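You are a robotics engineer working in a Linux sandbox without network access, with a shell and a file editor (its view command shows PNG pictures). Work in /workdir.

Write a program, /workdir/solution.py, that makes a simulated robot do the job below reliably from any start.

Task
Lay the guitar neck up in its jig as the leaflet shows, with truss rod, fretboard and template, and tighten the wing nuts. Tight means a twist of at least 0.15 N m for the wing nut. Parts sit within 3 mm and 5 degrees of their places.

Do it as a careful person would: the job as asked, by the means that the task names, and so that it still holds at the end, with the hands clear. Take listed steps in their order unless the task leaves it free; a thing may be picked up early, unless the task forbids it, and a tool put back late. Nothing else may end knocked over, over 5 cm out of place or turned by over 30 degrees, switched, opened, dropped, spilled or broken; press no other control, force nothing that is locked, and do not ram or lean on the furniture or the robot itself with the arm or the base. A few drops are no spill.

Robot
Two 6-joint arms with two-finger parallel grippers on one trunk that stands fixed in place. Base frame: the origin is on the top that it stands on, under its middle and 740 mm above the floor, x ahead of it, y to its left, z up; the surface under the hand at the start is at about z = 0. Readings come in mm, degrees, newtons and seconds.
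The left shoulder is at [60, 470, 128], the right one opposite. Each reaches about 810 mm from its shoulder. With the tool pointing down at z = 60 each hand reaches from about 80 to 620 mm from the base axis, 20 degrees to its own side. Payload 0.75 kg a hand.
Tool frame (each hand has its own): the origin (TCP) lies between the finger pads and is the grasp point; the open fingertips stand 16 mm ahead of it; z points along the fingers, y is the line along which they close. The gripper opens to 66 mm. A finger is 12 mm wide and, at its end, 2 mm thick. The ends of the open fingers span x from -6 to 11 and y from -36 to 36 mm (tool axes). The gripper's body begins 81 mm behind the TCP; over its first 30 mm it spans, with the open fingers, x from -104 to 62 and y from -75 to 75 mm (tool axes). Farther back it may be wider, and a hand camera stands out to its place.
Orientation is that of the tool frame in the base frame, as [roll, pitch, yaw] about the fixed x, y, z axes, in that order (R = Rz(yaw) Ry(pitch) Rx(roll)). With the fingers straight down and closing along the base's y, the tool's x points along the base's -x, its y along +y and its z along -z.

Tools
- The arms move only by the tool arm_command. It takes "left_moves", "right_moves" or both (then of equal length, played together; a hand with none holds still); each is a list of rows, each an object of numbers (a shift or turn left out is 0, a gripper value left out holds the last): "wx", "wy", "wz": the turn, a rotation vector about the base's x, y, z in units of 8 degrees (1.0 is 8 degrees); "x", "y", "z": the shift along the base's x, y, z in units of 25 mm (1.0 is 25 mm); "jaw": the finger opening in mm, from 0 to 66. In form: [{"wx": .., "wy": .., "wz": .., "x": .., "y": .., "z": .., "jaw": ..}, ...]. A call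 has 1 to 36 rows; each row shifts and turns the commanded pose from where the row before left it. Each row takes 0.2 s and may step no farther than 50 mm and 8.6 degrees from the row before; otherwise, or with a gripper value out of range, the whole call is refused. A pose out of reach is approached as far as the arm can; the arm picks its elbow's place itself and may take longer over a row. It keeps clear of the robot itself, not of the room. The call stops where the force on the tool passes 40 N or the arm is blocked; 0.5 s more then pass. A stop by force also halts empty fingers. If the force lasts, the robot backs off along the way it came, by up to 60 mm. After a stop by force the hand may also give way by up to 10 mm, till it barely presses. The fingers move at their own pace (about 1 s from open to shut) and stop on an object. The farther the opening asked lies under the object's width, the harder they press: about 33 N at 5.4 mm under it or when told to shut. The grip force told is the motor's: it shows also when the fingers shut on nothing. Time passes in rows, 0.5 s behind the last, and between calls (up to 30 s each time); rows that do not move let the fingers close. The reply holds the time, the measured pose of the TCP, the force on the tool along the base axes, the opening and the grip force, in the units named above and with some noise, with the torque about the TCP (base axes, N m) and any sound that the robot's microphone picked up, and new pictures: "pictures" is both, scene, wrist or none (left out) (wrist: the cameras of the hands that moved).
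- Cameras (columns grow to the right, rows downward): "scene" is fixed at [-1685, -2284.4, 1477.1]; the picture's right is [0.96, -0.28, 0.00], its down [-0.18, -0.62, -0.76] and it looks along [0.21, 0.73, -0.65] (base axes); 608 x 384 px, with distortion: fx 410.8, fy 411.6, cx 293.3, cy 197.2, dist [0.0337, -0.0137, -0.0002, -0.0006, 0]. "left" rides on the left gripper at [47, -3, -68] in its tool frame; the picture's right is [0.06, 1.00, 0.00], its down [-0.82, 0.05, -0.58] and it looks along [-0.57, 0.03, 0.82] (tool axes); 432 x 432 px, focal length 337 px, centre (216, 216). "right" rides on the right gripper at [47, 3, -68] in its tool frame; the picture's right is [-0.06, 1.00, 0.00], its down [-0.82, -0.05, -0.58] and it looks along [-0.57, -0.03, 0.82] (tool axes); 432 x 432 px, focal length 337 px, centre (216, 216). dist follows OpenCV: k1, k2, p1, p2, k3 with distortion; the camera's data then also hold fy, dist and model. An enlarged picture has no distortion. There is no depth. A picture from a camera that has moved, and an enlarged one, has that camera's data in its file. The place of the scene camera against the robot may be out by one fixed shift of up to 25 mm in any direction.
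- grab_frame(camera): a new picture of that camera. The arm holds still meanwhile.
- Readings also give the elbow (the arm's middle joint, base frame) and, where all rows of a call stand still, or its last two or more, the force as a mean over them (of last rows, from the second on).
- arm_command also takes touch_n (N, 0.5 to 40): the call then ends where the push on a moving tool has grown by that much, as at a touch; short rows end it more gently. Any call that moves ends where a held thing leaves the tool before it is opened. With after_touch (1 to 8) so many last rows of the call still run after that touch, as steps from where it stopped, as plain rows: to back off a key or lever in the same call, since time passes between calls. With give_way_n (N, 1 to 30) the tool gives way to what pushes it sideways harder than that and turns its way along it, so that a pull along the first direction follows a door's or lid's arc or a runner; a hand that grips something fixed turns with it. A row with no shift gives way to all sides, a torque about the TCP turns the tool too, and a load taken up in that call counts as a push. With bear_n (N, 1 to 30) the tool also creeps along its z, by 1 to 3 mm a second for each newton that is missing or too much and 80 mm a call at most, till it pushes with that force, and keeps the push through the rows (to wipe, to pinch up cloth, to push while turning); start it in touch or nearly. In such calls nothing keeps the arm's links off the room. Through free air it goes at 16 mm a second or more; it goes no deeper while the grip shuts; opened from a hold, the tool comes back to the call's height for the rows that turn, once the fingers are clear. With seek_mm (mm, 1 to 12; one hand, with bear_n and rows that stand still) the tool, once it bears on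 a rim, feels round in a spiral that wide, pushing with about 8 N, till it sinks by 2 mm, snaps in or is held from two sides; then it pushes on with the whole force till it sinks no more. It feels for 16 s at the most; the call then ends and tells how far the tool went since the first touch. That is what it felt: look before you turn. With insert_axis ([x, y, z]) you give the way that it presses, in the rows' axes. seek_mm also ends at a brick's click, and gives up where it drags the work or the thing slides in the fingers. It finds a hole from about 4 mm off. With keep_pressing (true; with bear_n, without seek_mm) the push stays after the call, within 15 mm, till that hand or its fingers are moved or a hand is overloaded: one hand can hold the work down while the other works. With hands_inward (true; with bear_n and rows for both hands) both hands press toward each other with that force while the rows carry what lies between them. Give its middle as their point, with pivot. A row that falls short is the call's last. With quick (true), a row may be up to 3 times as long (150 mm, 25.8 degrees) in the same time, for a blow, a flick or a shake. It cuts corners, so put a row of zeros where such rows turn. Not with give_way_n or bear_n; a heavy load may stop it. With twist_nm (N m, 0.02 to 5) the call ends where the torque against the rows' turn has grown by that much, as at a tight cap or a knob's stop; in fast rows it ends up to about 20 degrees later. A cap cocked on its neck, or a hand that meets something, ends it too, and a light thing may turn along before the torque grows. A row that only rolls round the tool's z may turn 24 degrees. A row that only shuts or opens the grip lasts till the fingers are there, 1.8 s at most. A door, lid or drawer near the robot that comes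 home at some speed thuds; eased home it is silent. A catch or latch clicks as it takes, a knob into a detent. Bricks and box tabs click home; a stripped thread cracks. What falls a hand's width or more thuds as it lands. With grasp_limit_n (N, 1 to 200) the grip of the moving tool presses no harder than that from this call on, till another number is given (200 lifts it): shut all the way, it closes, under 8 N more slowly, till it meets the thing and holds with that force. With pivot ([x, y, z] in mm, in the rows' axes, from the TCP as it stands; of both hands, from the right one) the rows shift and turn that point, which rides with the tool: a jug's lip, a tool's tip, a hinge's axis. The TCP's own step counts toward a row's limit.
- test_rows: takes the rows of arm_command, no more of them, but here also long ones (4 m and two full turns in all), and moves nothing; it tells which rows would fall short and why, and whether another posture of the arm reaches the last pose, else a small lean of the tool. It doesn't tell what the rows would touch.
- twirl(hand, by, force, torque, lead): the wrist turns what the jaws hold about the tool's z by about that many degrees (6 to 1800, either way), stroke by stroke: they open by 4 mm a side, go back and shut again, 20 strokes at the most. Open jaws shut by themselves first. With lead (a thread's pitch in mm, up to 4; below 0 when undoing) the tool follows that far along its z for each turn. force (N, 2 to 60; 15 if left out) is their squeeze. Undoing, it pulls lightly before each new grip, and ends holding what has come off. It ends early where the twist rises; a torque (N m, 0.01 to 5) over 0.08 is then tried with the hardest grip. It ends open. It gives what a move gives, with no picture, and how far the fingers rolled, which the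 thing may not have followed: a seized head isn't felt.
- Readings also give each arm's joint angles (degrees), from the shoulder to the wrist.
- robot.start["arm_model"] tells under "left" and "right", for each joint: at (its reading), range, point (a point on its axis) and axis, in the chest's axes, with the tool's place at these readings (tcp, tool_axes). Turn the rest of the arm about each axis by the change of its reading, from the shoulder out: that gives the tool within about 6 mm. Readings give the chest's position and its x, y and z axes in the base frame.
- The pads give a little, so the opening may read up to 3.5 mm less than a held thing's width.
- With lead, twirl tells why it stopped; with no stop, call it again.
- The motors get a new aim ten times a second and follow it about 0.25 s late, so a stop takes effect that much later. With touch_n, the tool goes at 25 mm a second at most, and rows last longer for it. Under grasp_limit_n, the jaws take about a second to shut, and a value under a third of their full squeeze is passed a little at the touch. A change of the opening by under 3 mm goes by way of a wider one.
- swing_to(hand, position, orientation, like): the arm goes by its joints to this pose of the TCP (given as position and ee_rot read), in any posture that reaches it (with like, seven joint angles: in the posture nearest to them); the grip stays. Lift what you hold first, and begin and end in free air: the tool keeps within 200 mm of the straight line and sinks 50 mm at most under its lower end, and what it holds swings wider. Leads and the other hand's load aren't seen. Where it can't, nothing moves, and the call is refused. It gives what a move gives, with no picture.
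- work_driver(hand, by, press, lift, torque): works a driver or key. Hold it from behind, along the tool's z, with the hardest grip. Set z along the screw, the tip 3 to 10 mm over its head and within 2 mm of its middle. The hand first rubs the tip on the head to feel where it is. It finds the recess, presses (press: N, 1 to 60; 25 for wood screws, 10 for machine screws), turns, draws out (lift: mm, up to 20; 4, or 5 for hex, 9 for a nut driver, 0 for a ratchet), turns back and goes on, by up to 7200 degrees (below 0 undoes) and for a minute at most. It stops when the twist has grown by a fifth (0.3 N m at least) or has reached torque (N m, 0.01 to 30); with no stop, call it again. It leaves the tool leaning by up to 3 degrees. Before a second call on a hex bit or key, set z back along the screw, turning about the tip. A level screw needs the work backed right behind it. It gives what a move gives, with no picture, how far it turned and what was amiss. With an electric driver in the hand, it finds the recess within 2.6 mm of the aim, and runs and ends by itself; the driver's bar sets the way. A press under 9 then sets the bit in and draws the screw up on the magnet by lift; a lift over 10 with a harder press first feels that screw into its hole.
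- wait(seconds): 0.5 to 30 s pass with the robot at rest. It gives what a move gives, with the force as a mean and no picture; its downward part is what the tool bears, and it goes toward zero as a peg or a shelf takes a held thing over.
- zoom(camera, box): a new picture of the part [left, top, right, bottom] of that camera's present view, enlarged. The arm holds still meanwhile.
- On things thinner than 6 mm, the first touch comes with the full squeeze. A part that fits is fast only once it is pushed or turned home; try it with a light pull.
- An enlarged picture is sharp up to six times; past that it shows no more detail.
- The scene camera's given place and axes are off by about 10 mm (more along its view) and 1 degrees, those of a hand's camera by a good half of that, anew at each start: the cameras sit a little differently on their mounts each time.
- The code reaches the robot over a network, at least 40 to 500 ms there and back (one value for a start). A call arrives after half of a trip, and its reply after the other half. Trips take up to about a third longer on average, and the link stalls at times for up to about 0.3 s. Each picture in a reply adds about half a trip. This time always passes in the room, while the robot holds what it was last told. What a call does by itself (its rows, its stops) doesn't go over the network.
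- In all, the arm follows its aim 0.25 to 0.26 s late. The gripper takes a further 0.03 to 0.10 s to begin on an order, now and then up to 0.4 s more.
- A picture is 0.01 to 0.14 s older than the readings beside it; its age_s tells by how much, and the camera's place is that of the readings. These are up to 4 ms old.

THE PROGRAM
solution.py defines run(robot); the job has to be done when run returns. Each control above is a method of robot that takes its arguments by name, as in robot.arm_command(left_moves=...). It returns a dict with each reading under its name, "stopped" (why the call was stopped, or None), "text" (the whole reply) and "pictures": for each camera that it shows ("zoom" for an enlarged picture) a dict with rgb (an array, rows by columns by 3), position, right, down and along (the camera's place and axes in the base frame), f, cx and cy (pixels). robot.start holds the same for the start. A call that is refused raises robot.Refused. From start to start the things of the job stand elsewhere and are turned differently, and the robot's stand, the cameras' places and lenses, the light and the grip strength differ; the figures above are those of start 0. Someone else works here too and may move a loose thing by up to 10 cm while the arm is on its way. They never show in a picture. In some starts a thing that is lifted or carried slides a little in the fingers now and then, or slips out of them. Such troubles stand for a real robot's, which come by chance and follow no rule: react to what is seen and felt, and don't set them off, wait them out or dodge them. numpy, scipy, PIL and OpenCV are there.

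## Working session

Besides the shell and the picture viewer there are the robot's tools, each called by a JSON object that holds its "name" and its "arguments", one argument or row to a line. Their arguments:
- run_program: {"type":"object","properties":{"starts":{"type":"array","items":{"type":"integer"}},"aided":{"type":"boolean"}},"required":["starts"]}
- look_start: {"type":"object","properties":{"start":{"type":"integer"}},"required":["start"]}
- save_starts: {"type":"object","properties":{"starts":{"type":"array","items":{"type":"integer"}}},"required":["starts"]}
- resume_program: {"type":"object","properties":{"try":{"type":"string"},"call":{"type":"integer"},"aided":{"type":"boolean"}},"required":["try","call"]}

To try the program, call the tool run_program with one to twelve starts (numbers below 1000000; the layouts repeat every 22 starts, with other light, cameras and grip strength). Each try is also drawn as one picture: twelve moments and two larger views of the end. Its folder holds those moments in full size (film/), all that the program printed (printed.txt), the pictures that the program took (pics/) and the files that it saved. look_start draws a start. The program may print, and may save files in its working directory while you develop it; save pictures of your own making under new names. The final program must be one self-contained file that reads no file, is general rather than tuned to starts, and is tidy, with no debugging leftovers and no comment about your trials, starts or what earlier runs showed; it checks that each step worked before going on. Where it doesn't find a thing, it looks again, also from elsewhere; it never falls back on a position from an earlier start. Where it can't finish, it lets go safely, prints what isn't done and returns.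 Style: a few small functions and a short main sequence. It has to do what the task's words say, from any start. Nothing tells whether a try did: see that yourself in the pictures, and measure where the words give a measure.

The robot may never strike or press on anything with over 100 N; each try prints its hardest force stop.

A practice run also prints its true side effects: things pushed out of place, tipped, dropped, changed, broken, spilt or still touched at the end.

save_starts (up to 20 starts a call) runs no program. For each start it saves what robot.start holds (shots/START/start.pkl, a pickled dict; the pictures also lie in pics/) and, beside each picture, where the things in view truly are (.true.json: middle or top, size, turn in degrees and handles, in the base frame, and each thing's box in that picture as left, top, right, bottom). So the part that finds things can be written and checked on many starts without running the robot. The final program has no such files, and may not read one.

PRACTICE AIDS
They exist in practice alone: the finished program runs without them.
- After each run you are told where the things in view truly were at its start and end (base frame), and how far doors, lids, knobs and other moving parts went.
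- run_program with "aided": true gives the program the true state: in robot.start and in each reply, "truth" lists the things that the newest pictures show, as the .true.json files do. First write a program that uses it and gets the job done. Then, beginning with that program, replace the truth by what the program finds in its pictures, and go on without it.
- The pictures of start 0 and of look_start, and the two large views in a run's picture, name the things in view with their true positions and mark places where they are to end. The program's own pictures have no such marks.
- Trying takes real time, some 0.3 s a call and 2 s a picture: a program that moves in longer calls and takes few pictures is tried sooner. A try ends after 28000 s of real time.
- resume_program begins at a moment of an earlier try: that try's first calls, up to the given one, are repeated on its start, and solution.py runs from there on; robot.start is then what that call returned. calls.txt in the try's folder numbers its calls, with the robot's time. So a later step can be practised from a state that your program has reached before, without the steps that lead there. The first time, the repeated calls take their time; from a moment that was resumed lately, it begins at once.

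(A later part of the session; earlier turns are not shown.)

```bash
cd /workdir; ls runs; grep -n -E "TAKE|RECOVERED|CHECKPOINT|Trouble|NOTE" runs/019_start8/printed.txt | tail -40 | cut -c1-260
```

```text
002_start1
004_start0
005_start0
005_start1
005_start10
005_start2
005_start3
005_start4
005_start5
005_start6
005_start7
005_start8
005_start9
006_start0
006_start22
006_start44
006_start66
007_start2
008_start2
008_start5
009_start2
009_start5
010_start2
011_start2
011_start5
012_start0
012_start2
012_start4
012_start8
013_start0
013_start1
013_start12
013_start2
014_start2
015_start3
015_start5
015_start7
015_start9
016_start3
016_start5
016_start7
016_start9
017_start3
018_start19
018_start2
018_start3
018_start8
019_start0
019_start19
019_start3
019_start8
020_start1
020_start12
020_start20
020_start21
19:[44 86s] CHECKPOINT survey cpu 28
30:[53 108s] TAKE neck True
51:[75 151s] CHECKPOINT neck cpu 34
63:[87 171s] TAKE rod True
83:[104 197s] CHECKPOINT rod cpu 40
96:[117 221s] TAKE block True
105:[127 236s] CHECKPOINT SET DOWN block(215.7,-1.7,-0.0 yaw 0.01 tilt 0.00) cpu 43
117:[137 254s] TAKE pin 0 True
135:[155 281s] CHECKPOINT pin 0 cpu 48
147:[165 299s] TAKE pin 1 True
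166:[181 322s] CHECKPOINT pin 1 cpu 54
178:[190 339s] TAKE block True
187:[200 355s] CHECKPOINT SET DOWN block(340.9,-459.7,-0.1 yaw -80.42 tilt 0.00) cpu 57
198:[212 376s] TAKE board True
219:[233 410s] CHECKPOINT board cpu 63
233:[245 429s] TAKE template True
249:[261 454s] CHECKPOINT template cpu 67
264:[273 479s] TAKE bar 1 True
273:[283 494s] CHECKPOINT SET DOWN bar 1(214.9,-0.4,-0.0 yaw 59.82 tilt 0.00) cpu 74
285:[295 518s] TAKE bar 1 True
307:[315 547s] CHECKPOINT bar 1 cpu 81
320:[325 567s] TAKE bar 0 True
342:[348 602s] CHECKPOINT bar 0 cpu 87
367:[362 626s] TAKE nut 0 True
416:[409 735s] CHECKPOINT started nut 0 cpu 95
445:[423 758s] TAKE nut 2 True
489:[472 877s] CHECKPOINT started nut 2 cpu 102
513:[482 899s] TAKE nut 3 True
526:[492 914s] CHECKPOINT SET DOWN nut 3(213.8,-0.3,0.0 yaw -0.08 tilt 0.00) cpu 111
548:[505 945s] TAKE nut 3 True
553:[510 953s] NOTE arm_command stopped in row 5 (left hand): the held thing left the tool; the commanded pose is now the measured one stopped in row 5 (left hand): the held thing left the tool; the commanded pose is now the measured one
555:[511 954s] NOTE arm_command stopped in row 1 (left hand): the held thing left the tool; the commanded pose is now the measured one stopped in row 1 (left hand): the held thing left the tool; the commanded pose is now the measured one
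565:[517 962s] RECOVERED nut 3
573:[522 976s] RECOVERED nut 3
583:[549 1025s] RECOVERED nut 3
623:    raise Trouble(f'{part} is lost')
624:<run_path>.Trouble: nut 3 is lost
```

```bash
cd /workdir; for s in 1 12 20 21; do echo == $s; grep -E "DROP|LANDED" runs/020_start$s/printed.txt | cut -c1-330; done
```

```text
== 1
[66 127s] DROP pin 0 (227.2,-65.5,119.7 yaw -37.33 tilt 0.91) bench [ 16.51 -22.03]
[68 129s] LANDED pin 0 68 {'name': 'locating pin', 'centre': [233.0, -66.0, 13.0], 'size': [6.0, 6.0, 26.0], 'yaw': 136.0, 'tilt': 0, 'foot_top_z': [0.0, 26.0]}
[90 165s] DROP nut 0 (335.6,331.7,84.0 yaw 49.50 tilt 0.29) over [0.5 0.5]
[93 169s] LANDED nut 0 93 {'name': 'wing nut', 'centre': [353.0, 313.0, 46.0], 'size': [34.0, 14.0, 18.0], 'yaw': -160.0, 'tilt': 123, 'foot_top_z': [34.0, 58.0]}
[113 198s] DROP pin 1 (319.6,-207.1,120.3 yaw -92.77 tilt 0.87) over [-21.59 -23.89]
[115 200s] LANDED pin 1 115 {'name': 'locating pin', 'centre': [332.0, -205.0, 37.0], 'size': [6.0, 6.0, 26.0], 'yaw': 89.0, 'tilt': 89, 'foot_top_z': [33.0, 41.0]}
[138 236s] DROP nut 1 (321.9,278.7,123.1 yaw 159.34 tilt 0.56) over [-18.84  19.57]
[140 238s] LANDED nut 1 140 {'name': 'wing nut', 'centre': [353.0, 313.0, 46.0], 'size': [34.0, 14.0, 18.0], 'yaw': -160.0, 'tilt': 123, 'foot_top_z': [34.0, 58.0]}
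[173 293s] DROP nut 2 (242.2,168.7,124.8 yaw 60.30 tilt 0.09) bench [ 10.42 -12.43]
[175 295s] LANDED nut 2 175 {'name': 'wing nut', 'centre': [167.0, 222.0, 7.0], 'size': [34.0, 14.0, 18.0], 'yaw': -99.0, 'tilt': 90, 'foot_top_z': [-5.0, 19.0]}
[199 340s] DROP nut 3 (223.9,232.0,34.0 yaw -32.65 tilt 0.15) bench [0.5 0.5]
[202 344s] LANDED nut 3 202 {'name': 'wing nut', 'centre': [240.0, 254.0, 7.0], 'size': [34.0, 14.0, 18.0], 'yaw': -34.0, 'tilt': 90, 'foot_top_z': [-5.0, 19.0]}
[225 380s] DROP bar 0 (212.7,-174.2,39.7 yaw -96.23 tilt 0.87) bench [0.5 0.5]
[228 384s] LANDED bar 0 228 {'name': 'clamp bar', 'centre': [217.0, -174.0, 8.0], 'size': [24.0, 116.0, 16.0], 'yaw': -96.0, 'tilt': 0, 'foot_top_z': [0.0, 16.0]}
[247 415s] DROP bar 1 (225.7,-48.8,118.9 yaw 90.25 tilt 0.71) bench [23.28 26.15]
[249 416s] LANDED bar 1 249 {'name': 'clamp bar', 'centre': [231.0, -49.0, 8.0], 'size': [24.0, 116.0, 16.0], 'yaw': -96.0, 'tilt': 0, 'foot_top_z': [0.0, 16.0]}
[267 444s] DROP template (334.8,-165.3,123.9 yaw -84.13 tilt 0.20) over [3.47 2.47]
[269 445s] LANDED template 269 {'name': 'peghead template', 'centre': [334.0, -162.0, 41.0], 'size': [172.0, 70.0, 6.0], 'yaw': -86.0, 'tilt': 3, 'foot_top_z': [34.0, 48.0]}
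[289 478s] DROP rod (334.0,311.5,86.5 yaw -97.71 tilt 0.16) over [0.5 0.5]
[292 481s] LANDED rod 292 {'name': 'truss rod', 'centre': [325.0, 310.0, 38.0], 'size': [428.0, 9.0, 9.0], 'yaw': -108.0, 'tilt': 9, 'foot_top_z': [0.0, 76.0]}
[310 510s] DROP board (337.1,276.6,86.0 yaw -92.30 tilt 0.29) over [0.5 0.5]
[313 513s] LANDED board 313 {'name': 'drilled fretboard', 'centre': [347.0, 277.0, 65.0], 'size': [465.0, 54.0, 6.0], 'yaw': -87.0, 'tilt': 23, 'foot_top_z': [38.0, 93.0]}
== 12
[71 149s] DROP pin 0 (372.3,-238.9,85.3 yaw -30.90 tilt 0.26) over [0.5 0.5]
[74 152s] LANDED pin 0 74 {'name': 'locating pin', 'centre': [377.0, -237.0, 47.0], 'size': [6.0, 6.0, 26.0], 'yaw': 154.0, 'tilt': 0, 'foot_top_z': [34.0, 60.0]}
[95 186s] DROP nut 0 (402.9,291.0,83.1 yaw -114.71 tilt 0.20) over [0.5 0.5]
[98 189s] LANDED nut 0 98 {'name': 'wing nut', 'centre': [441.0, 286.0, 10.0], 'size': [34.0, 14.0, 18.0], 'yaw': 95.0, 'tilt': 90, 'foot_top_z': [-5.0, 25.0]}
[117 216s] DROP pin 1 (404.6,-235.4,118.9 yaw -34.33 tilt 1.34) over [-5.71 -0.2 ]
[119 218s] LANDED pin 1 119 {'name': 'locating pin', 'centre': [377.0, -237.0, 47.0], 'size': [6.0, 6.0, 26.0], 'yaw': 154.0, 'tilt': 0, 'foot_top_z': [34.0, 60.0]}
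[144 260s] DROP nut 1 (216.3,205.6,34.9 yaw -32.85 tilt 0.29) bench [0.5 0.5]
[147 263s] LANDED nut 1 147 {'name': 'wing nut', 'centre': [217.0, 208.0, 9.0], 'size': [34.0, 14.0, 18.0], 'yaw': 143.0, 'tilt': 0, 'foot_top_z': [0.0, 18.0]}
[170 302s] DROP nut 2 (244.7,74.2,122.9 yaw -121.29 tilt 0.64) bench [  4.34 -21.37]
[172 303s] LANDED nut 2 172 {'name': 'wing nut', 'centre': [245.0, 75.0, 9.0], 'size': [34.0, 14.0, 18.0], 'yaw': -123.0, 'tilt': 0, 'foot_top_z': [0.0, 18.0]}
[224 395s] DROP nut 3 (347.3,37.1,84.7 yaw 33.08 tilt 0.34) over [0.5 0.5]
[227 399s] LANDED nut 3 227 {'name': 'wing nut', 'centre': [350.0, 40.0, 49.0], 'size': [34.0, 14.0, 18.0], 'yaw': -146.0, 'tilt': 0, 'foot_top_z': [40.0, 58.0]}
[250 436s] DROP bar 0 (246.3,-260.2,37.2 yaw 78.12 tilt 0.44) bench [0.5 0.5]
[253 439s] LANDED bar 0 253 {'name': 'clamp bar', 'centre': [258.0, -255.0, 18.0], 'size': [24.0, 116.0, 16.0], 'yaw': 74.0, 'tilt': 10, 'foot_top_z': [0.0, 36.0]}
[273 471s] DROP bar 1 (227.4,-131.2,38.5 yaw -146.49 tilt 0.46) bench [0.5 0.5]
[276 475s] LANDED bar 1 276 {'name': 'clamp bar', 'centre': [231.0, -129.0, 8.0], 'size': [24.0, 116.0, 16.0], 'yaw': -146.0, 'tilt': 0, 'foot_top_z': [0.0, 16.0]}
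[295 502s] DROP template (240.8,-143.3,35.5 yaw -30.99 tilt 0.15) bench [0.5 0.5]
[298 506s] LANDED template 298 {'name': 'peghead template', 'centre': [240.0, -145.0, 20.0], 'size': [172.0, 70.0, 6.0], 'yaw': -31.0, 'tilt': 3, 'foot_top_z': [13.0, 26.0]}
[318 537s] DROP rod (385.7,132.4,80.8 yaw -83.62 tilt 0.86) over [0.5 0.5]
[321 540s] LANDED rod 321 {'name': 'truss rod', 'centre': [386.0, 135.0, 45.0], 'size': [428.0, 9.0, 9.0], 'yaw': -83.0, 'tilt': 0, 'foot_top_z': [40.0, 49.0]}
[338 565s] DROP board (405.4,148.1,86.0 yaw -81.12 tilt 0.13) over [0.5 0.5]
[341 568s] LANDED board 341 {'name': 'drilled fretboard', 'centre': [382.0, 149.0, 52.0], 'size': [465.0, 54.0, 6.0], 'yaw': -72.0, 'tilt': 14, 'foot_top_z': [31.0, 73.0]}
== 20
[69 121s] DROP pin 0 (330.3,-193.2,83.7 yaw 99.17 tilt 0.35) over [0.5 0.5]
[72 124s] LANDED pin 0 72 {'name': 'locating pin', 'centre': [324.0, -198.0, 53.0], 'size': [6.0, 6.0, 26.0], 'yaw': 99.0, 'tilt': 0, 'foot_top_z': [40.0, 66.0]}
[95 156s] DROP nut 0 (292.3,294.9,125.3 yaw 72.29 tilt 0.17) over [-27.19 -20.61]
[97 158s] LANDED nut 0 97 {'name': 'wing nut', 'centre': [288.0, 291.0, 9.0], 'size': [34.0, 14.0, 18.0], 'yaw': 73.0, 'tilt': 0, 'foot_top_z': [0.0, 18.0]}
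[117 185s] DROP pin 1 (224.2,-209.8,33.5 yaw 95.07 tilt 0.31) bench [0.5 0.5]
[120 188s] LANDED pin 1 120 {'name': 'locating pin', 'centre': [217.0, -213.0, 13.0], 'size': [6.0, 6.0, 26.0], 'yaw': 98.0, 'tilt': 0, 'foot_top_z': [0.0, 26.0]}
[151 235s] DROP nut 1 (242.7,244.7,36.6 yaw 76.29 tilt 0.27) bench [0.5 0.5]
[154 238s] LANDED nut 1 154 {'name': 'wing nut', 'centre': [238.0, 241.0, 9.0], 'size': [34.0, 14.0, 18.0], 'yaw': -106.0, 'tilt': 0, 'foot_top_z': [0.0, 18.0]}
[177 268s] DROP nut 2 (244.1,190.1,123.7 yaw 62.66 tilt 0.40) bench [-16.3    5.43]
[179 269s] LANDED nut 2 179 {'name': 'wing nut', 'centre': [238.0, 241.0, 9.0], 'size': [34.0, 14.0, 18.0], 'yaw': -106.0, 'tilt': 0, 'foot_top_z': [0.0, 18.0]}
[200 304s] DROP nut 3 (338.4,144.8,124.3 yaw -122.69 tilt 0.38) over [-24.31 -14.39]
[202 305s] LANDED nut 3 202 {'name': 'wing nut', 'centre': [333.0, 141.0, 49.0], 'size': [34.0, 14.0, 18.0], 'yaw': 57.0, 'tilt': 0, 'foot_top_z': [40.0, 58.0]}
[224 335s] DROP bar 0 (226.7,-72.9,124.1 yaw -81.26 tilt 0.28) bench [-0.14 26.96]
[226 337s] LANDED bar 0 226 {'name': 'clamp bar', 'centre': [187.0, -64.0, 8.0], 'size': [24.0, 116.0, 16.0], 'yaw': 2.0, 'tilt': 0, 'foot_top_z': [0.0, 16.0]}
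[243 360s] DROP bar 1 (367.3,-160.8,124.3 yaw 86.84 tilt 0.12) over [-15.05 -19.74]
[245 362s] LANDED bar 1 245 {'name': 'clamp bar', 'centre': [381.0, -169.0, 31.0], 'size': [24.0, 116.0, 16.0], 'yaw': -77.0, 'tilt': 24, 'foot_top_z': [0.0, 63.0]}
[262 384s] DROP template (219.9,-120.5,34.0 yaw -73.69 tilt 0.30) bench [0.5 0.5]
[265 387s] LANDED template 265 {'name': 'peghead template', 'centre': [213.0, -123.0, 20.0], 'size': [172.0, 70.0, 6.0], 'yaw': -73.0, 'tilt': 1, 'foot_top_z': [16.0, 24.0]}
[283 413s] DROP rod (300.6,112.2,115.9 yaw -83.45 tilt 1.47) over [ 10.37 -13.13]
[285 415s] LANDED rod 285 {'name': 'truss rod', 'centre': [281.0, 109.0, 38.0], 'size': [428.0, 9.0, 9.0], 'yaw': -83.0, 'tilt': 96, 'foot_top_z': [15.0, 61.0]}
[300 435s] DROP board (369.3,131.7,113.4 yaw -87.99 tilt 1.50) over [-3.72  4.88]
[303 438s] LANDED board 303 {'name': 'drilled fretboard', 'centre': [444.0, 149.0, 17.0], 'size': [465.0, 54.0, 6.0], 'yaw': -68.0, 'tilt': 173, 'foot_top_z': [7.0, 27.0]}
== 21
[68 143s] DROP pin 0 (354.9,-215.2,118.0 yaw -60.22 tilt 1.11) over [-5.82  5.26]
[70 145s] LANDED pin 0 70 {'name': 'locating pin', 'centre': [353.0, -219.0, 53.0], 'size': [6.0, 6.0, 26.0], 'yaw': 125.0, 'tilt': 0, 'foot_top_z': [40.0, 66.0]}
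[91 184s] DROP nut 0 (362.6,338.2,125.7 yaw -112.51 tilt 0.30) over [-10.72 -27.94]
[93 186s] LANDED nut 0 93 {'name': 'wing nut', 'centre': [315.0, 339.0, 9.0], 'size': [34.0, 14.0, 18.0], 'yaw': -5.0, 'tilt': 0, 'foot_top_z': [0.0, 18.0]}
[115 224s] DROP pin 1 (240.1,-215.2,35.0 yaw -57.79 tilt 0.24) bench [0.5 0.5]
[118 228s] LANDED pin 1 118 {'name': 'locating pin', 'centre': [238.0, -217.0, 13.0], 'size': [6.0, 6.0, 26.0], 'yaw': 121.0, 'tilt': 0, 'foot_top_z': [0.0, 26.0]}
[139 264s] DROP nut 1 (359.3,277.8,83.5 yaw 16.51 tilt 0.50) over [0.5 0.5]
[142 267s] LANDED nut 1 142 {'name': 'wing nut', 'centre': [371.0, 286.0, 7.0], 'size': [34.0, 14.0, 18.0], 'yaw': 123.0, 'tilt': 90, 'foot_top_z': [-5.0, 19.0]}
[162 303s] DROP nut 2 (217.6,202.2,124.5 yaw -0.51 tilt 0.29) bench [-11.78 -26.5 ]
[164 305s] LANDED nut 2 164 {'name': 'wing nut', 'centre': [219.0, 97.0, 7.0], 'size': [34.0, 14.0, 18.0], 'yaw': -2.0, 'tilt': 90, 'foot_top_z': [-5.0, 19.0]}
[257 484s] DROP bar 0 (205.1,-135.6,38.1 yaw 91.12 tilt 0.37) bench [0.5 0.5]
[260 488s] LANDED bar 0 260 {'name': 'clamp bar', 'centre': [203.0, -140.0, 8.0], 'size': [24.0, 116.0, 16.0], 'yaw': -92.0, 'tilt': 0, 'foot_top_z': [0.0, 16.0]}
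[280 525s] DROP bar 1 (246.8,-115.4,125.5 yaw 91.26 tilt 0.10) bench [ 1.58 -1.55]
[282 527s] LANDED bar 1 282 {'name': 'clamp bar', 'centre': [254.0, -80.0, 18.0], 'size': [24.0, 116.0, 16.0], 'yaw': 84.0, 'tilt': 171, 'foot_top_z': [0.0, 35.0]}
[301 560s] DROP template (207.2,-246.5,126.7 yaw -37.00 tilt 0.25) bench [-16.17  -5.32]
[303 563s] LANDED template 303 {'name': 'peghead template', 'centre': [203.0, -248.0, 3.0], 'size': [172.0, 70.0, 6.0], 'yaw': -39.0, 'tilt': 0, 'foot_top_z': [0.0, 6.0]}
[323 599s] DROP rod (325.4,73.1,78.4 yaw -86.02 tilt 0.83) over [0.5 0.5]
[326 602s] LANDED rod 326 {'name': 'truss rod', 'centre': [343.0, 72.0, 45.0], 'size': [428.0, 9.0, 9.0], 'yaw': -89.0, 'tilt': 0, 'foot_top_z': [40.0, 49.0]}
[344 634s] DROP board (384.6,99.0,86.4 yaw -86.54 tilt 0.03) over [0.5 0.5]
[347 639s] LANDED board 347 {'name': 'drilled fretboard', 'centre': [389.0, 92.0, 56.0], 'size': [465.0, 54.0, 6.0], 'yaw': -90.0, 'tilt': 32, 'foot_top_z': [38.0, 74.0]}
```

```bash
cd /workdir; sed -n 535,600p runs/019_start8/printed.txt | cut -c1-300; grep -n -E "TAKE|CHECKPOINT|Trouble|NOTE" runs/019_start19/printed.txt | tail | cut -c1-200
```

```text
[497 930s] sweep 0.45 [-2 -1] -4
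[497 930s]    nut True None (214.6,-1.1,0.0 yaw -4.08 tilt 0.00)
[497 930s]     TRUE nut 3 [212.0, -2.0, 9.0] yaw 178.0 tilt 0 z [0.0, 18.0] est (214.6,-1.1,0.0 yaw -4.08 tilt 0.00)
[501 938s] settle left [-0.79 -0.35 -0.97  0.03  0.04 -0.14] lag [-0.2   0.5   0.04 -0.22  0.18 -0.34]
[502 940s] lower 27.0 tool [215.77  -0.73  16.65] give [-0.12  0.06  3.65 -0.12 -0.02  0.08] F [-1.1, 4.3, 9.2] M [0.0, 0.11, -0.1] w 27.4
[502 940s] found at left [0.   0.   0.11 0.   0.   0.  ]
[503 940s] look left jig:1.00
[503 940s] sweep 0.53 [2 0] 4
[503 940s]    nut True None (214.6,-0.7,0.0 yaw -0.08 tilt 0.00)
[503 940s]     TRUE nut 3 [212.0, -2.0, 9.0] yaw 178.0 tilt 0 z [0.0, 18.0] est (214.6,-0.7,0.0 yaw -0.08 tilt 0.00)
[503 940s] close in True [ 0.28 -0.3   0.55  0.01  0.13 -3.82]
[504 943s] jaw 0 tool [215.97  -1.74  16.79] give [-0.02 -1.03  3.86 -0.22 -0.01  0.08] F [-0.8, 4.8, 6.9] M [0.01, 0.09, -0.06] w 13.2
[505 945s] lift 45.0 tool [215.65  -2.32  60.51] give [ -5.03   4.14 -17.6    2.18   1.05   0.07] F [1.5, -0.3, -3.1] M [-0.04, -0.05, 0.06] w 13.2
[505 945s] TAKE nut 3 True
[509 950s] look left jig:1.00 neck:0.71 board:0.25 nut 3 in hand moved [-0.  0.  0.  0.  0. -0.]
[509 950s] sweep 0.56 [ 0 -1] 0
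[509 950s]    nut True left (-1.5,-0.0,-17.2 yaw 2.55 tilt 0.04)
[509 950s]     TRUE nut 3 [212.0, -2.0, 50.0] yaw 180.0 tilt 0 z [41.0, 59.0] est (214.8,-0.2,41.0 yaw 0.16 tilt 0.23)
[510 953s] NOTE arm_command stopped in row 5 (left hand): the held thing left the tool; the commanded pose is now the measured one stopped in row 5 (left hand): the held thing left the tool; the commanded pose is now the measured one
[510 953s] settle left [ 0.46 -0.69 -0.93  0.16 -0.18 -0.22] lag [-0.2   0.5   0.04 -0.22  0.18 -0.34]
[511 954s] NOTE arm_command stopped in row 1 (left hand): the held thing left the tool; the commanded pose is now the measured one stopped in row 1 (left hand): the held thing left the tool; the commanded pose is now the measured one
[511 954s] lower 11.9 tool [215.9    0.64  26.09] give [0. 0. 0. 0. 0. 0.] F [-0.2, 0.9, -0.3] M [0.02, -0.03, -0.03] w 0.0
[512 955s] jaw 28 tool [215.8    0.54  26.09] give [-0.1 -0.1  0.  -0.1  0.   0. ] F [-0.3, 1.2, -0.7] M [-0.01, -0.06, 0.01] w 27.9
[513 957s] lift 45.0 tool [218.89  -2.64  76.18] give [ -1.58   1.29 -11.15   1.54   0.49   0.07] F [0.6, -1.4, -2.7] M [-0.06, 0.01, 0.03] w 27.9
[515 959s] look left jig:1.00
[515 959s] sweep 0.10 [-42  20] -8
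[515 959s]    nut False None (214.4,0.6,0.0 yaw 0.22 tilt 0.00)
[515 959s]     TRUE nut 3 [229.0, -27.0, 6.0] yaw -178.0 tilt 120 z [-4.0, 17.0] est (214.4,0.6,0.0 yaw 0.22 tilt 0.00)
[517 962s] search 0.92:232,-19,160 0.41:308,29,-116 0.39:308,6,-61 0.37:308,-99,111 0.35:307,50,111 0.35:307,107,-116
[517 962s] locate nut 3 (231.9,-19.4,0.0 yaw 160.18 tilt 0.00) 
[517 962s] RECOVERED nut 3
[517 962s] plan nut 3 (231.9,-19.4,0.0 yaw 160.18 tilt 0.00) ('right', 14.2, '(1.0,0.0,16.5 yaw 0.00 tilt 0.00)', '(215.0,0.0,0.0 yaw 0.00 tilt 0.00)')
[520 973s] look right 
[520 973s] sweep 0.18 [ -5 -25] -4
[520 973s]    nut False None (231.9,-19.4,0.0 yaw 160.18 tilt 0.00)
[520 973s]     TRUE nut 3 [229.0, -27.0, 6.0] yaw -178.0 tilt 120 z [-4.0, 17.0] est (231.9,-19.4,0.0 yaw 160.18 tilt 0.00)
[522 976s] search 0.73:227,-23,167 0.41:309,-69,-116 0.40:308,36,-61 0.39:309,-144,111 0.39:309,-96,-61 0.38:308,-8,111
[522 976s] locate nut 3 (226.9,-22.9,0.0 yaw 167.14 tilt 0.00) 
[522 976s] RECOVERED nut 3
[522 976s] plan nut 3 (226.9,-22.9,0.0 yaw 167.14 tilt 0.00) ('right', 14.2, '(1.0,0.0,16.5 yaw 0.00 tilt 0.00)', '(215.0,0.0,0.0 yaw 0.00 tilt 0.00)')
[524 985s] look right 
[524 985s] sweep 0.17 [-25  -5] -60
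[524 985s]    nut False None (226.9,-22.9,0.0 yaw 167.14 tilt 0.00)
[524 985s]     TRUE nut 3 [229.0, -27.0, 6.0] yaw -178.0 tilt 120 z [-4.0, 17.0] est (226.9,-22.9,0.0 yaw 167.14 tilt 0.00)
[526 988s] search 0.66:226,-23,-12 0.40:309,-89,111 0.40:310,-154,-68 0.39:310,-130,-116 0.38:301,98,-81 0.37:307,55,70
[526 988s] locate MISSING nut 3
[549 1025s] search 0.89:280,472,-12 0.87:230,-30,-158 0.75:383,-442,-54 0.66:386,-465,-109 0.66:438,-366,-95 0.64:305,-483,-26
[549 1025s] locate nut 3 (230.0,-30.0,0.0 yaw -158.04 tilt 0.00) 
[549 1025s] RECOVERED nut 3
[549 1025s] plan nut 3 (230.0,-30.0,0.0 yaw -158.04 tilt 0.00) ('right', 14.2, '(-1.0,0.0,16.5 yaw 180.00 tilt 0.00)', '(215.0,0.0,0.0 yaw 0.00 tilt 0.00)')
[551 1044s] look right jig:1.00
[551 1044s] sweep 0.18 [23 -7] -4
[551 1044s]    nut False None (230.0,-30.0,0.0 yaw -158.04 tilt 0.00)
[551 1044s]     TRUE nut 3 [229.0, -27.0, 6.0] yaw -178.0 tilt 120 z [-4.0, 17.0] est (230.0,-30.0,0.0 yaw -158.04 tilt 0.00)
[553 1047s] search 0.64:226,-23,174 0.39:310,-150,-68 0.38:309,30,-54 0.38:310,-125,-61 0.38:309,-104,70 0.35:309,-76,70
[553 1047s] locate MISSING nut 3
[576 1084s] search 0.89:280,474,167 0.84:236,-28,0 0.76:388,-464,-102 0.74:382,-441,-47 0.65:83,528,-40 0.64:240,603,-102
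[576 1084s] locate MISSING nut 3
[598 1124s] search 0.90:280,474,-33 0.77:382,-440,-47 0.75:232,-32,160 0.64:611,210,-144 0.64:50,3,-81 0.61:240,600,-33
[598 1124s] locate MISSING nut 3
Traceback (most recent call last):
  File "solution.py", line 1726, in run
    for name, step in STEPS.items(): step(world, arms)
                                     ~~~~^^^^^^^^^^^^^
  File "solution.py", line 1565, in fit_nuts
    started = [(start_nut(world, arms, nut, seat), nut) for nut, seat in in_turn(world, arms, NUTS, NUT_SEATS)]
116:[142 304s] NOTE swing_to None stops so far: 1, the hardest at 40 N
117:[144 308s] NOTE swing_to None stops so far: 1, the hardest at 40 N
118:[145 310s] NOTE swing_to None stops so far: 1, the hardest at 40 N
119:[147 311s] NOTE swing_to None stops so far: 1, the hardest at 40 N
120:[149 314s] NOTE swing_to None stops so far: 1, the hardest at 40 N
121:[151 318s] NOTE swing_to None stops so far: 1, the hardest at 40 N
122:[153 321s] NOTE swing_to None stops so far: 1, the hardest at 40 N
123:[155 323s] NOTE swing_to None stops so far: 1, the hardest at 40 N
147:    raise Trouble(f'{part} is lost')
148:<run_path>.Trouble: neck is lost
```

```bash
cd /workdir; cat dev/sv.py; cat lk.py; ls runs/020_start1 | head -30; ls runs/020_start1/looks | wc -l
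```

```text
exec(open('/workdir/dev/lib.py').read())
def load(path):
    d=pickle.load(open(path,'rb'));st=d[-1];ch={h:Chain(st,h) for h in SIDE}
    w=World(ch,{h:ch[h].home.copy() for h in SIDE});P=[]
    for (data,op,bench),h,q in d[:-1]:
        p=Picture(data,h,q,op,bench);p.rgb=data['rgb'];P.append(p)
    return w,P
def look(run,n):
    snap,(data,op,bench),h,q=pickle.load(open(f'/workdir/runs/{run}/looks/{n:04d}.pkl','rb'))
    st=pickle.load(open(sorted(glob.glob(f'/workdir/runs/{run}/survey_*.pkl')+glob.glob(f'/workdir/runs/{run}/start.pkl'))[0],'rb'))[-1];ch={g:Chain(st,g) for g in SIDE}
    w=World(ch,{g:ch[g].home.copy() for g in SIDE});w.restore(snap);p=Picture(data,h,q,op,bench);p.rgb=data['rgb'];w.follow(h,q)
    return w,p
def crop(w,p,part,mm=22,out=400,at=(0,0,13)):
    c=apply(w.relative(part,(p.hand,'camera'))[0],at);u=p.project(c);r=mm*p.f/c[2];z=out/2/r
    M=np.array([[z,0,out/2-z*(u[0]-.5)-.5],[0,z,out/2-z*(u[1]-.5)-.5]]);im=cv2.warpAffine(p.rgb,M,(out,out),flags=cv2.INTER_CUBIC)
    for n in w.parts():
        px,nm,sl,col,dk=visible_edges(p,SHAPES[kind_of(n)],w.relative(n,(p.hand,'camera'))[0],w.solids(p,n))
        if not len(px): continue
        m,o,_=find_edges(p,px,nm,col,dk,3);ok=((m>.15)&(abs(o)<1.5)).any(1)
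        for v,g in zip(px,ok): cv2.circle(im,tuple(np.int32(((v-u)*z+out/2-.5)*8)),10,(0,255,0) if g else (255,0,255),-1,cv2.LINE_AA,3)
    return np.ascontiguousarray(im[::-1,::-1])
import sys,cv2,glob,numpy as np
# lk.py run first last [columns] [size]
run=sys.argv[1];fs=sorted(glob.glob(f'/workdir/runs/{run}/*.jpg' if '/' in run else f'/workdir/runs/{run}/looks/*.jpg'))
if ',' in sys.argv[2]: want=set(map(int,sys.argv[2].strip(',').split(',')));fs=[f for f in fs if int(f[-8:-4]) in want];a=sys.argv[3:]
else: fs=[f for f in fs if int(sys.argv[2])<=int(f[-8:-4])<=int(sys.argv[3])];a=sys.argv[4:]
c=int(a[0]) if a else 4;z=int(a[1]) if len(a)>1 else 480
ims=[cv2.resize(cv2.imread(f),(z,z),interpolation=cv2.INTER_AREA) for f in fs]
while len(ims)%c: ims.append(ims[0]*0)
cv2.imwrite('/workdir/pics/a.png',np.vstack([np.hstack(ims[i:i+c]) for i in range(0,len(ims),c)]))
calls.txt
cp_52.pkl
film
film.png
looks
nuts
pics
printed.txt
solution.py
start.pkl
survey_22.pkl
169
```

```bash
cd /workdir; cat dev/x5.py dev/x6.py; ls runs/016_start3 runs/017_start3; head -c 3000 runs/017_start3/printed.txt; sed -n '/DROP nut 2/,/DROP bar 0/p' runs/020_start21/printed.txt | grep -E "plan|NOTE|settle|lower|TRUE" | head -24 | cut -c1-330
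```

```text
def err(world, part, seat): return deg(twist_to(world.relative(part, seat.base)[0], seat.pose))
def wiggle(arm, offsets):
    offsets = np.array(offsets, float); T, J = arm.chain.forward(arm.aim)
    angles = offsets / norm(J[:2, 3:5], axis=0)
    return [arm.aim + np.r_[0, 0, 0, a - BACKLASH[3:5] / 2, 0] for a in angles]
def rosette(arm, A=4., n=35):
    k = np.arange(1, n + 1); s = A * np.sin(np.pi * k / 2) * np.minimum(1, .6 + k / 30); th = np.pi * k / n
    return wiggle(arm, np.c_[s * np.cos(th), s * np.sin(th)]) + [arm.aim]
def raster(arm, A=4., B=3., n=35):
    k = np.arange(1, n + 1)
    return wiggle(arm, np.c_[A * np.sin(np.pi * k / 2), np.interp(k, [0, n / 3, n], [0, B, -B])]) + [arm.aim]
def bench_search(world, arms, arm, part, seat, offsets, hows):
    def touch(dx, dy):
        s = seat._replace(pose=flat(dx, dy, 0) @ seat.pose); line_up(world, arms, arm, part, s)
        arm.lower(err(world, part, seat)[2] - seat.depth + 3.5, step=3); e = err(world, part, seat); say('TOUCH', dx, dy, e, f'give {arm.give:.1f}'); return e
    def out(tag):
        e0 = err(world, part, seat); arm.lower(3); e = err(world, part, seat); say('RESULT', part, tag, 'IN' if e[2] < seat.depth - 3 else 'out', e0, e, rstate(arm)); arm.lift(28)
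    for k, (dx, dy) in enumerate(offsets):
        for how in hows:
            if not holds(arm, part): say('LOST'); return
            if touch(dx, dy)[2] > seat.depth - 2.2:
                if how == 'seek':
                    r = arm.robot.arm_command(**{arm.hand + '_moves': [{'x': 0}] * 2}, bear_n=6, seek_mm=4); arm.read(r); arm.aim, arm.adrift = world.joints[arm.hand] - arm.lag, True
                elif how == 'steps':
                    for q in rosette(arm)[:14]:
                        arm.send([q]); say('  step', err(world, part, seat), f'give {arm.give:.1f}', arm.robot.last[arm.hand + '_wrist_force'])
                else: arm.send(G[how](arm))
                out(f'{how} {dx} {dy}')
            else: out(f'direct {dx} {dy}'); break
def probe(robot, arm, rnd):
    out = []
    arm.travel(flat(300, 400 * SIDE[arm.hand], 200) @ DOWN)
    here = arm.chain.forward(arm.aim)[0]
    for k in range(150):
        tilt, lean, z = rnd.choice([0, 0, -30, -15, 15, 30]), rnd.choice([0, 0, -12, 12]), rnd.choice([19, 19, 60, 150])
        if k % 5:
            az = rnd.uniform(-100, 95) * SIDE[arm.hand]; pts = [arm.shoulder[:2] + r * np.array([np.cos(np.radians(az)), np.sin(np.radians(az))]) for r in range(270, 59, -7)]
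        else:
            y = rnd.uniform(-80, 300) * SIDE[arm.hand]; pts = [np.array([x, y]) for x in range(260, 39, -7)]; az = np.degrees(np.arctan2(*(pts[0] - arm.shoulder[:2])[::-1]))
        R = rot('z', az + rnd.uniform(-150, 150)) @ rot('xy', [lean, tilt]) @ DOWN[:3, :3]
        Ts = [pose([*p, z], R) for p in pts]; mid = moved(here, twist_to(Ts[0], here) / 2); mid[:2, 3] = arm.shoulder[:2] + 300 * np.array([np.cos(np.radians(az / 2)), np.sin(np.radians(az / 2))]); mid[2, 3] = 200
        Ts = [mid] + Ts
        try: r = robot.test_rows(**{arm.hand + '_moves': [row_between(a, b) for a, b in zip([here] + Ts, Ts)]})
        except robot.Refused as e: r = str(e)
        out.append((arm.hand, Ts, r))
    pickle.dump(out, open('probe.pkl', 'wb')); print(out[0][2], out[1][2])
def run(robot):
    world, arms = begin(robot); rnd = np.random.default_rng(int(abs(robot.start['left_position'][0]) * 100))
    def offs(radii): return [tuple((r * np.array([np.cos(a), np.sin(a)])).round(1)) for r in radii for a in [rnd.uniform(0, 6.28)]]
    try:
        probe(robot, arms[int(rnd.random() < .3)], rnd)
    except Exception: traceback.print_exc()
    try:
        find_all(world, arms)
        nut, seat = next(in_turn(world, arms, NUTS, NUT_SEATS))
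        seats = [seat._replace(pose=seat.pose @ flat(0, 0, 0, spin)) for spin in seat.spins]; targets = [world['jig'] @ s.pose for s in seats]
        way = fetch(world, arms, nut, targets, True); seat = next(s for s, t in zip(seats, targets) if t is way.target); arm = way.arm
        bring(world, arm, nut, raised(way.target, 32))
        bench_search(world, arms, arm, nut, seat, [(0, 0), (0, 0)], ['rosette'])
        bench_search(world, arms, arm, nut, seat, offs([1.2, 1.7, 2.2]), ['rosette', 'raster', 'seek'])
        bench_search(world, arms, arm, nut, seat, offs([3.5]), ['steps'])
        arm.lift(45); put_down(world, arm, nut, world.homes[nut][-1])
    except Exception: traceback.print_exc()
    try:
        fit_in(world, arms, 'neck', NECK_SEAT)
        part, seat = 'template', TEMPLATE_SEAT
        preview(world, arms, seat)
        arm = fetch(world, arms, part, [world['neck'] @ seat.pose]).arm
        bring(world, arm, part, raised(world['neck'] @ seat.pose, 35))
        bench_search(world, arms, arm, part, seat, [(0, 0)], ['rosette'])
        bench_search(world, arms, arm, part, seat, offs([1.5, 2.2]), ['rosette', 'raster', 'seek'])
    except Exception: traceback.print_exc()
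def run(robot):
    world, arms = begin(robot); rnd = np.random.default_rng(int(abs(robot.start['left_position'][0]) * 100)); arm = arms[0]
    arm.travel(flat(300, 400, 200) @ DOWN)
    for jaw in (66, 24):
        arm.set_jaw(jaw)
        for az in (-90, -60, 10):
          for spin in (0, 45, 90, 135, -90):
            for away in (0, 15, 30):
              res = []
              for z in (16.5, 30):
                R = rot('z', az) @ rot('y', away) @ rot('z', spin) @ DOWN[:3, :3]
                rs = [260] + list(range(200, 80, -5))
                Ts = [pose([*(arm.shoulder[:2] + r * np.array([np.cos(np.radians(az)), np.sin(np.radians(az))])), z], R) for r in rs]
                q, miss = arm.chain.inverse(Ts[0])
                if miss > .1 or abs(q[5]) > 172: continue
                path = [arm.chain.forward(a)[0] for a in np.linspace(arm.aim, q, 7)] + Ts[1:]
                try: r = robot.test_rows(left_moves=[row_between(a, b) for a, b in zip(path, path[1:])])['text']
                except robot.Refused as e: r = str(e)
                res.append(r[:230].replace('\n', ' '))
              print(jaw, az, spin, away, res)
runs/016_start3:
calls.txt
film
film.png
pics
printed.txt
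probe.pkl
solution.py
start.pkl

runs/017_start3:
calls.txt
film
film.png
pics
printed.txt
solution.py
start.pkl
[2 3s] jaw 66 tool [299.8 397.1 196.8] give [-0.21 -2.91 -3.21  0.3   0.7  -0.1 ] F [4.1, -2.9, 2.1] M [0.04, 0.06, 0.04] w 66.1
66 -90 0 0 ["left hand would fall short: row 16, 17, 18, 19, 20, 21, 22, 23, 24, 25, 26, 27, 28, 29, 30 (row 16: the arm would meet the robot's body; short by 7.0 mm and 0.0 degrees; no clear posture reaches the last pose from here)", "left hand would fall short: row 21, 22, 23, 24, 25, 26, 27, 28, 29, 30 (row 21: the arm would meet the robot's body; short by 6.0 mm and 0.0 degrees; no clear posture reaches the last pose from here)"]
66 -90 0 15 ["left hand would fall short: row 24, 25, 26, 27, 28, 29, 30 (row 24: the arm would meet the robot's body; short by 6.0 mm and 0.0 degrees; no clear posture reaches the last pose from here)", "left hand would fall short: row 24, 25, 26, 27, 28, 29, 30 (row 24: the arm would meet the robot's body; short by 6.0 mm and 0.0 degrees; no clear posture reaches the last pose from here)"]
66 -90 0 30 ["left hand would fall short: row 25, 26, 27, 28, 29, 30 (row 25: the arm would meet the robot's body; short by 5.0 mm and 0.0 degrees; no clear posture reaches the last pose from here)", "left hand would fall short: row 24, 25, 26, 27, 28, 29, 30 (row 24: the arm would meet the robot's body; short by 6.0 mm and 0.0 degrees; no clear posture reaches the last pose from here)"]
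66 -90 45 0 ["left hand would fall short: row 16, 17, 18, 19, 20, 21, 22, 23, 24, 25, 26, 27, 28, 29, 30 (row 16: the arm would meet the robot's body; short by 6.0 mm and 0.0 degrees; no clear posture reaches the last pose from here)", "left hand would fall short: row 16, 17, 18, 19, 20, 21, 22, 23, 24, 25, 26, 27, 28, 29, 30 (row 16: the arm would meet the robot's body; short by 6.0 mm and 0.0 degrees; no clear posture reaches the last pose from here)"]
66 -90 45 15 ["left hand would fall short: row 19, 20, 21, 22, 23, 24, 25, 26, 27, 28, 29, 30 (row 19: the arm would meet the robot's body; short by 5.0 mm and 0.0 degrees; no clear posture reaches the last pose from here)", "left hand would fall short: row 19, 20, 21, 22, 23, 24, 25, 26, 27, 28, 29, 30 (row 19: the arm would meet the robot's body; short by 3.0 mm and 0.0 degrees; no clear posture reaches the last pose from here)"]
66 -90 45 30 ["left hand would fall short: row 22, 23, 24, 25, 26, 27, 28, 29, 30 (row 22: the arm would meet the robot's body; short by 7.0 mm and 0.0 degrees; no clear posture reaches the last pose from here)", "left hand would fall short: row 21, 22, 23, 24, 25, 26, 27, 28, 29, 30 (row 21: the arm would meet the robot's body; short by 6.0 mm and 0.0 degrees; no clear posture reaches the last pose from here)"]
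66 -90 90 0 ["left hand would fall short: row 12, 13, 14, 15, 16, 17, 18, 19, 20, 21, 22, 23, 24, 25, 26, 27, 28, 29, 30 (row 12: the arm would meet the robot's body; short by 4.0 mm and 0.0 degrees; no clear posture reaches the last pose from ", "left hand would fall short: row 14, 15, 16, 17, 18, 19, 20, 21, 22, 23, 24, 25, 26, 27, [170 312s] plan nut 3 (62.0,57.0,0.0 yaw 69.64 tilt 0.00) ('left', 14.2, '(-1.0,0.0,16.5 yaw 180.00 tilt 0.00)', '(358.6,85.6,30.0 yaw 72.11 tilt 0.00)')
[172 323s]     TRUE nut 3 [63.0, 56.0, 9.0] yaw 60.0 tilt 0 z [0.0, 18.0] est (60.3,56.6,0.0 yaw 61.64 tilt 0.00)
[174 328s] NOTE arm_command None left hand out of reach, approached as far as the arm can: row 3 (row 3: the arm would meet the robot's body; short by 11.0 mm and 1.0 degrees)
[175 328s]     TRUE nut 3 [63.0, 56.0, 9.0] yaw 60.0 tilt 0 z [0.0, 18.0] est (60.9,57.1,-0.0 yaw 61.64 tilt 0.00)
[177 331s] NOTE arm_command None left hand out of reach, approached as far as the arm can: row 1 (row 1: the arm would meet the robot's body; short by 14.0 mm and 4.0 degrees)
[177 331s] settle left [ -2.46   2.1  -33.87   0.28   0.07  -1.54] lag [-0.16  0.08  0.15 -0.43  0.2   0.2 ]
[182 338s] plan nut 3 (58.9,56.6,0.0 yaw 62.68 tilt 0.00) ('left', 14.2, '(-1.0,0.0,16.5 yaw 180.00 tilt 0.00)', '(358.6,85.6,30.0 yaw 72.11 tilt 0.00)')
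[184 345s]     TRUE nut 3 [63.0, 56.0, 9.0] yaw 60.0 tilt 0 z [0.0, 18.0] est (60.3,56.9,-0.0 yaw 62.68 tilt 0.00)
[186 350s] NOTE arm_command None left hand out of reach, approached as far as the arm can: row 3 (row 3: the arm would meet the robot's body; short by 13.0 mm and 0.0 degrees)
[187 350s]     TRUE nut 3 [63.0, 56.0, 9.0] yaw 60.0 tilt 0 z [0.0, 18.0] est (60.9,57.5,-0.0 yaw 58.68 tilt 0.00)
[190 354s] NOTE arm_command None left hand out of reach, approached as far as the arm can: row 1 (row 1: the arm would meet the robot's body; short by 23.0 mm and 7.0 degrees)
[190 354s] settle left [  0.78   1.52 -42.38  -0.73  -0.22  -4.14] lag [-0.16  0.08  0.15 -0.43  0.2   0.2 ]
[195 361s] plan nut 3 (63.4,63.0,0.0 yaw 76.61 tilt 0.00) ('left', 14.2, '(-1.0,0.0,16.5 yaw 180.00 tilt 0.00)', '(358.6,85.6,30.0 yaw 72.11 tilt 0.00)')
[197 369s]     TRUE nut 3 [63.0, 56.0, 9.0] yaw 60.0 tilt 0 z [0.0, 18.0] est (60.4,57.7,0.0 yaw 60.61 tilt 0.00)
[197 369s] plan nut 3 (60.4,57.7,0.0 yaw 60.61 tilt 0.00) ('left', 14.2, '(-1.0,0.0,16.5 yaw 180.00 tilt 0.00)', '(358.6,85.6,30.0 yaw 72.11 tilt 0.00)')
[199 376s]     TRUE nut 3 [63.0, 56.0, 9.0] yaw 60.0 tilt 0 z [0.0, 18.0] est (60.8,57.2,0.0 yaw 60.61 tilt 0.00)
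[201 381s] NOTE arm_command None left hand out of reach, approached as far as the arm can: row 3 (row 3: the arm would meet the robot's body; short by 26.0 mm and 0.0 degrees)
[202 381s]     TRUE nut 3 [63.0, 56.0, 9.0] yaw 60.0 tilt 0 z [0.0, 18.0] est (61.0,57.7,-0.0 yaw 60.61 tilt 0.00)
[205 385s] NOTE arm_command None left hand out of reach, approached as far as the arm can: row 1 (row 1: the arm would meet the robot's body; short by 34.0 mm and 4.0 degrees)
[205 385s] settle left [  0.57  -0.02 -55.34  -0.72  -0.23  -0.31] lag [-0.16  0.08  0.15 -0.43  0.2   0.2 ]
[210 392s] plan nut 3 (62.0,63.2,0.0 yaw -102.32 tilt 0.00) ('left', 14.2, '(1.0,0.0,16.5 yaw 0.00 tilt 0.00)', '(358.6,85.6,30.0 yaw -107.89 tilt 0.00)')
[212 398s]     TRUE nut 3 [63.0, 56.0, 9.0] yaw 60.0 tilt 0 z [0.0, 18.0] est (60.6,57.9,0.0 yaw -118.32 tilt 0.00)
[212 398s] plan nut 3 (60.6,57.9,0.0 yaw -118.32 tilt 0.00) ('left', 14.2, '(1.0,0.0,16.5 yaw 0.00 tilt 0.00)', '(358.6,85.6,30.0 yaw -107.89 tilt 0.00)')
[214 405s]     TRUE nut 3 [63.0, 56.0, 9.0] yaw 60.0 tilt 0 z [0.0, 18.0] est (60.7,57.5,0.0 yaw -118.32 tilt 0.00)
```

```bash
cd /workdir; cat dev/lib.py; cat dev/fake.py; ls shots | head -50; ls pics
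```

```text
import glob,pickle,time,json,sys
for _f in sorted(glob.glob('/workdir/src/[a-y]_*.py')): exec(compile(open(_f).read(),_f,'exec'))
np.set_printoptions(precision=2,suppress=True,linewidth=200)
def save(name,im): cv2.imwrite('/workdir/pics/'+name,np.ascontiguousarray(im[...,::-1]))
def tile(ims,c):
    ims=list(ims)
    while len(ims)%c: ims.append(np.zeros_like(ims[0]))
    return np.vstack([np.hstack(ims[i:i+c]) for i in range(0,len(ims),c)])
def cam_pose(p): return pose(p['position'],Rotation.from_matrix(np.array([p['right'],p['down'],p['along']]).T).as_matrix())
def old(run):
    log=pickle.load(open(f'/workdir/runs/{run}/log.pkl','rb'));ch={h:Chain(log[0][2],h) for h in SIDE};raw=[]
    for i,(n,k,r) in enumerate(log):
        if 'left_position' in r: last=r
        for c,p in (r.get('pictures') or {}).items():
            h=k.get('camera') if c=='zoom' else c
            if h!='scene': raw.append((p,h,last,c=='zoom',i))
    bench={h:bench_colour([p['rgb'] for p,g,_,z,_ in raw if g==h and not z]) for h in SIDE};P=[]
    for p,h,r,z,i in raw:
        q=ch[h].inverse(cam_pose(p)@inv(given_mount(h)),np.array(r[h+'_joint angles'])[JOINTS])[0]
        pic=Picture(p,h,q,r[h+'_width'],bench[h]);pic.rgb=p['rgb'];pic.zoom=z;pic.i=i;P.append(pic)
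    return World(ch,{h:ch[h].home.copy() for h in SIDE}),P
def overlay(w,pic,z=1.,text='',parts=None):
    im=cv2.resize(pic.rgb,None,fx=z,fy=z,interpolation=cv2.INTER_CUBIC)
    for n in (parts or w.parts())+[pic.hand]:
        sh=pic.fingers if n in SIDE else SHAPES[kind_of(n)]
        px,nm,sl,col,dk=visible_edges(pic,sh,w.relative(n,(pic.hand,'camera'))[0],[] if n in SIDE else w.solids(pic,n))
        if not len(px): continue
        m,o,_=find_edges(pic,px,nm,col,dk,3);ok=((m>.15)&(abs(o)<1.5)).any(1)
        for u,g in zip(px,ok): cv2.circle(im,tuple(np.int32(u*z*8-4)),6,(0,255,0) if g else (255,0,255),-1,cv2.LINE_AA,3)
    im=np.ascontiguousarray(im[::-1,::-1]);cv2.putText(im,text,(3,12),0,.42,(255,255,0),1);return im
def truth(s):
    out={}
    for f in glob.glob(f'/workdir/shots/{s}/pics/*.true.json'):
        d=json.load(open(f))
        for t in (d if isinstance(d,list) else d['things']): out[(t['name'],tuple(t['centre']))]=t
    return out
# dry run against a crude stand-in robot, only to catch coding errors before a real try
import runpy,pickle,sys,os,numpy as np
os.makedirs('/tmp/fake',exist_ok=True);os.chdir('/tmp/fake')
S=runpy.run_path('/workdir/solution.py');G=S['run'].__globals__;globals().update({k:v for k,v in G.items() if not k.startswith('__')})
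class Refused(Exception): pass
class Fake:
    Refused=Refused
    def __init__(s):
        s.start=pickle.load(open('/workdir/shots/0/start.pkl','rb'));s.ch={h:Chain(s.start,h) for h in SIDE};s.q={h:s.ch[h].home.copy() for h in SIDE};s.w={h:66 for h in SIDE};s.t=0;s.width=6
    def reply(s):
        r=dict(stopped=None,text='',time=s.t,pictures={})
        for h in SIDE:
            T=s.ch[h].forward(s.q[h])[0];r.update({h+'_position':T[:3,3],h+'_ee_rot':Rotation.from_matrix(T[:3,:3]).as_euler('xyz',degrees=True),h+'_joint angles':np.insert(s.q[h],2,0),h+'_width':s.w[h],h+'_wrist_force':[0,0,0],h+'_moment':[0,0,0]})
        return r
    def arm_command(s,**k):
        for h in SIDE:
            rows=k.get(h+'_moves',[]);assert len(rows)<=36
            for r in rows:
                d=np.array([r.get(a,0) for a in('x','y','z','wx','wy','wz')])*np.r_[[25]*3,[np.radians(8)]*3];m=3 if k.get('quick') else 1
                assert norm(d[:3])<50*m and np.degrees(norm(d[3:]))<8.6*m,d
                s.q[h],miss=s.ch[h].inverse(moved(s.ch[h].forward(s.q[h])[0],d),s.q[h]);s.t+=.2
                if miss>1 or abs(s.q[h][5])>175: print('FAKE miss',miss,s.q[h])
                if 'jaw' in r: s.w[h]=max(r['jaw'],s.width);s.t+=.5
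        s.t+=.8;r=s.reply()
        if 'twist_nm' in k:
            s.n=getattr(s,'n',0)+1
            if s.n>41 and (s.n%2 or k['twist_nm']>.25): r['stopped']='the torque grew'
        return r
    def test_rows(s,**k): assert len(list(k.values())[0])<=36;return dict(text='ok')
    def twirl(s,**k): return s.reply()
    def swing_to(s,hand,position,orientation,like): s.q[hand]=np.array(like)[JOINTS];s.t+=2;return s.reply()
    def grab_frame(s,camera,key=None):
        C=s.ch[camera].forward(s.q[camera])[0]@given_mount(camera);p=dict(s.start['pictures'][camera]);p.update(position=C[:3,3],right=C[:3,0],down=C[:3,1],along=C[:3,2]);s.t+=1;return dict(pictures={key or camera:p},text='')
    def zoom(s,camera,box): assert min(box)>=0 and max(box)<=432;return s.grab_frame(camera,'zoom')
R=Fake()
L={'0':dict(jig=(368,165,-90),neck=(237,136,-89),board=(536,351,-90),rod=(473,351,-90),template=(486,-149,-90),block=(378,-266,-69),bar0=(626,-204,58),bar1=(515,47,-86),nut0=(348,555,33),nut1=(402,608,105),nut2=(190,330,0),nut3=(75,620,40)),
'1':dict(jig=(368,-35,-90),neck=(145,-12,89),board=(536,150,-90),rod=(473,150,-90),template=(560,-380,-69),block=(233,-484,-100),bar0=(658,-300,155),bar1=(260,-146,178),nut0=(608,231,64),nut1=(185,500,105),nut2=(301,410,0),nut3=(75,620,40))}[sys.argv[1]]
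def locate(w,p,parts,*a,**k):
    for part in parts:
        if part not in w.parts(): x,y,a=L[part.replace(' ','')];w.put(part,flat(x,y,LIES_AT.get(part,0),a),spread(1,1))
    return []
G['locate']=locate;World.see_nut=lambda *a:True;World.see=lambda s,p,parts=None:{n:1. for n in s.parts()};World.match=lambda *a:1.;G['overlay']=lambda *a:np.zeros((4,4,3),np.uint8)
_t=G['take']
def take(w,a,way,part): R.width=way.hold.width;return _t(w,a,way,part)
G['take']=take
if len(sys.argv)>2: G['which']=lambda r:int(sys.argv[2])
S['run'](R)
0
1
10
11
12
13
14
15
16
17
18
19
2
20
21
22
23
3
4
44
5
6
7
8
9
a.png
b.png
m0.png
```

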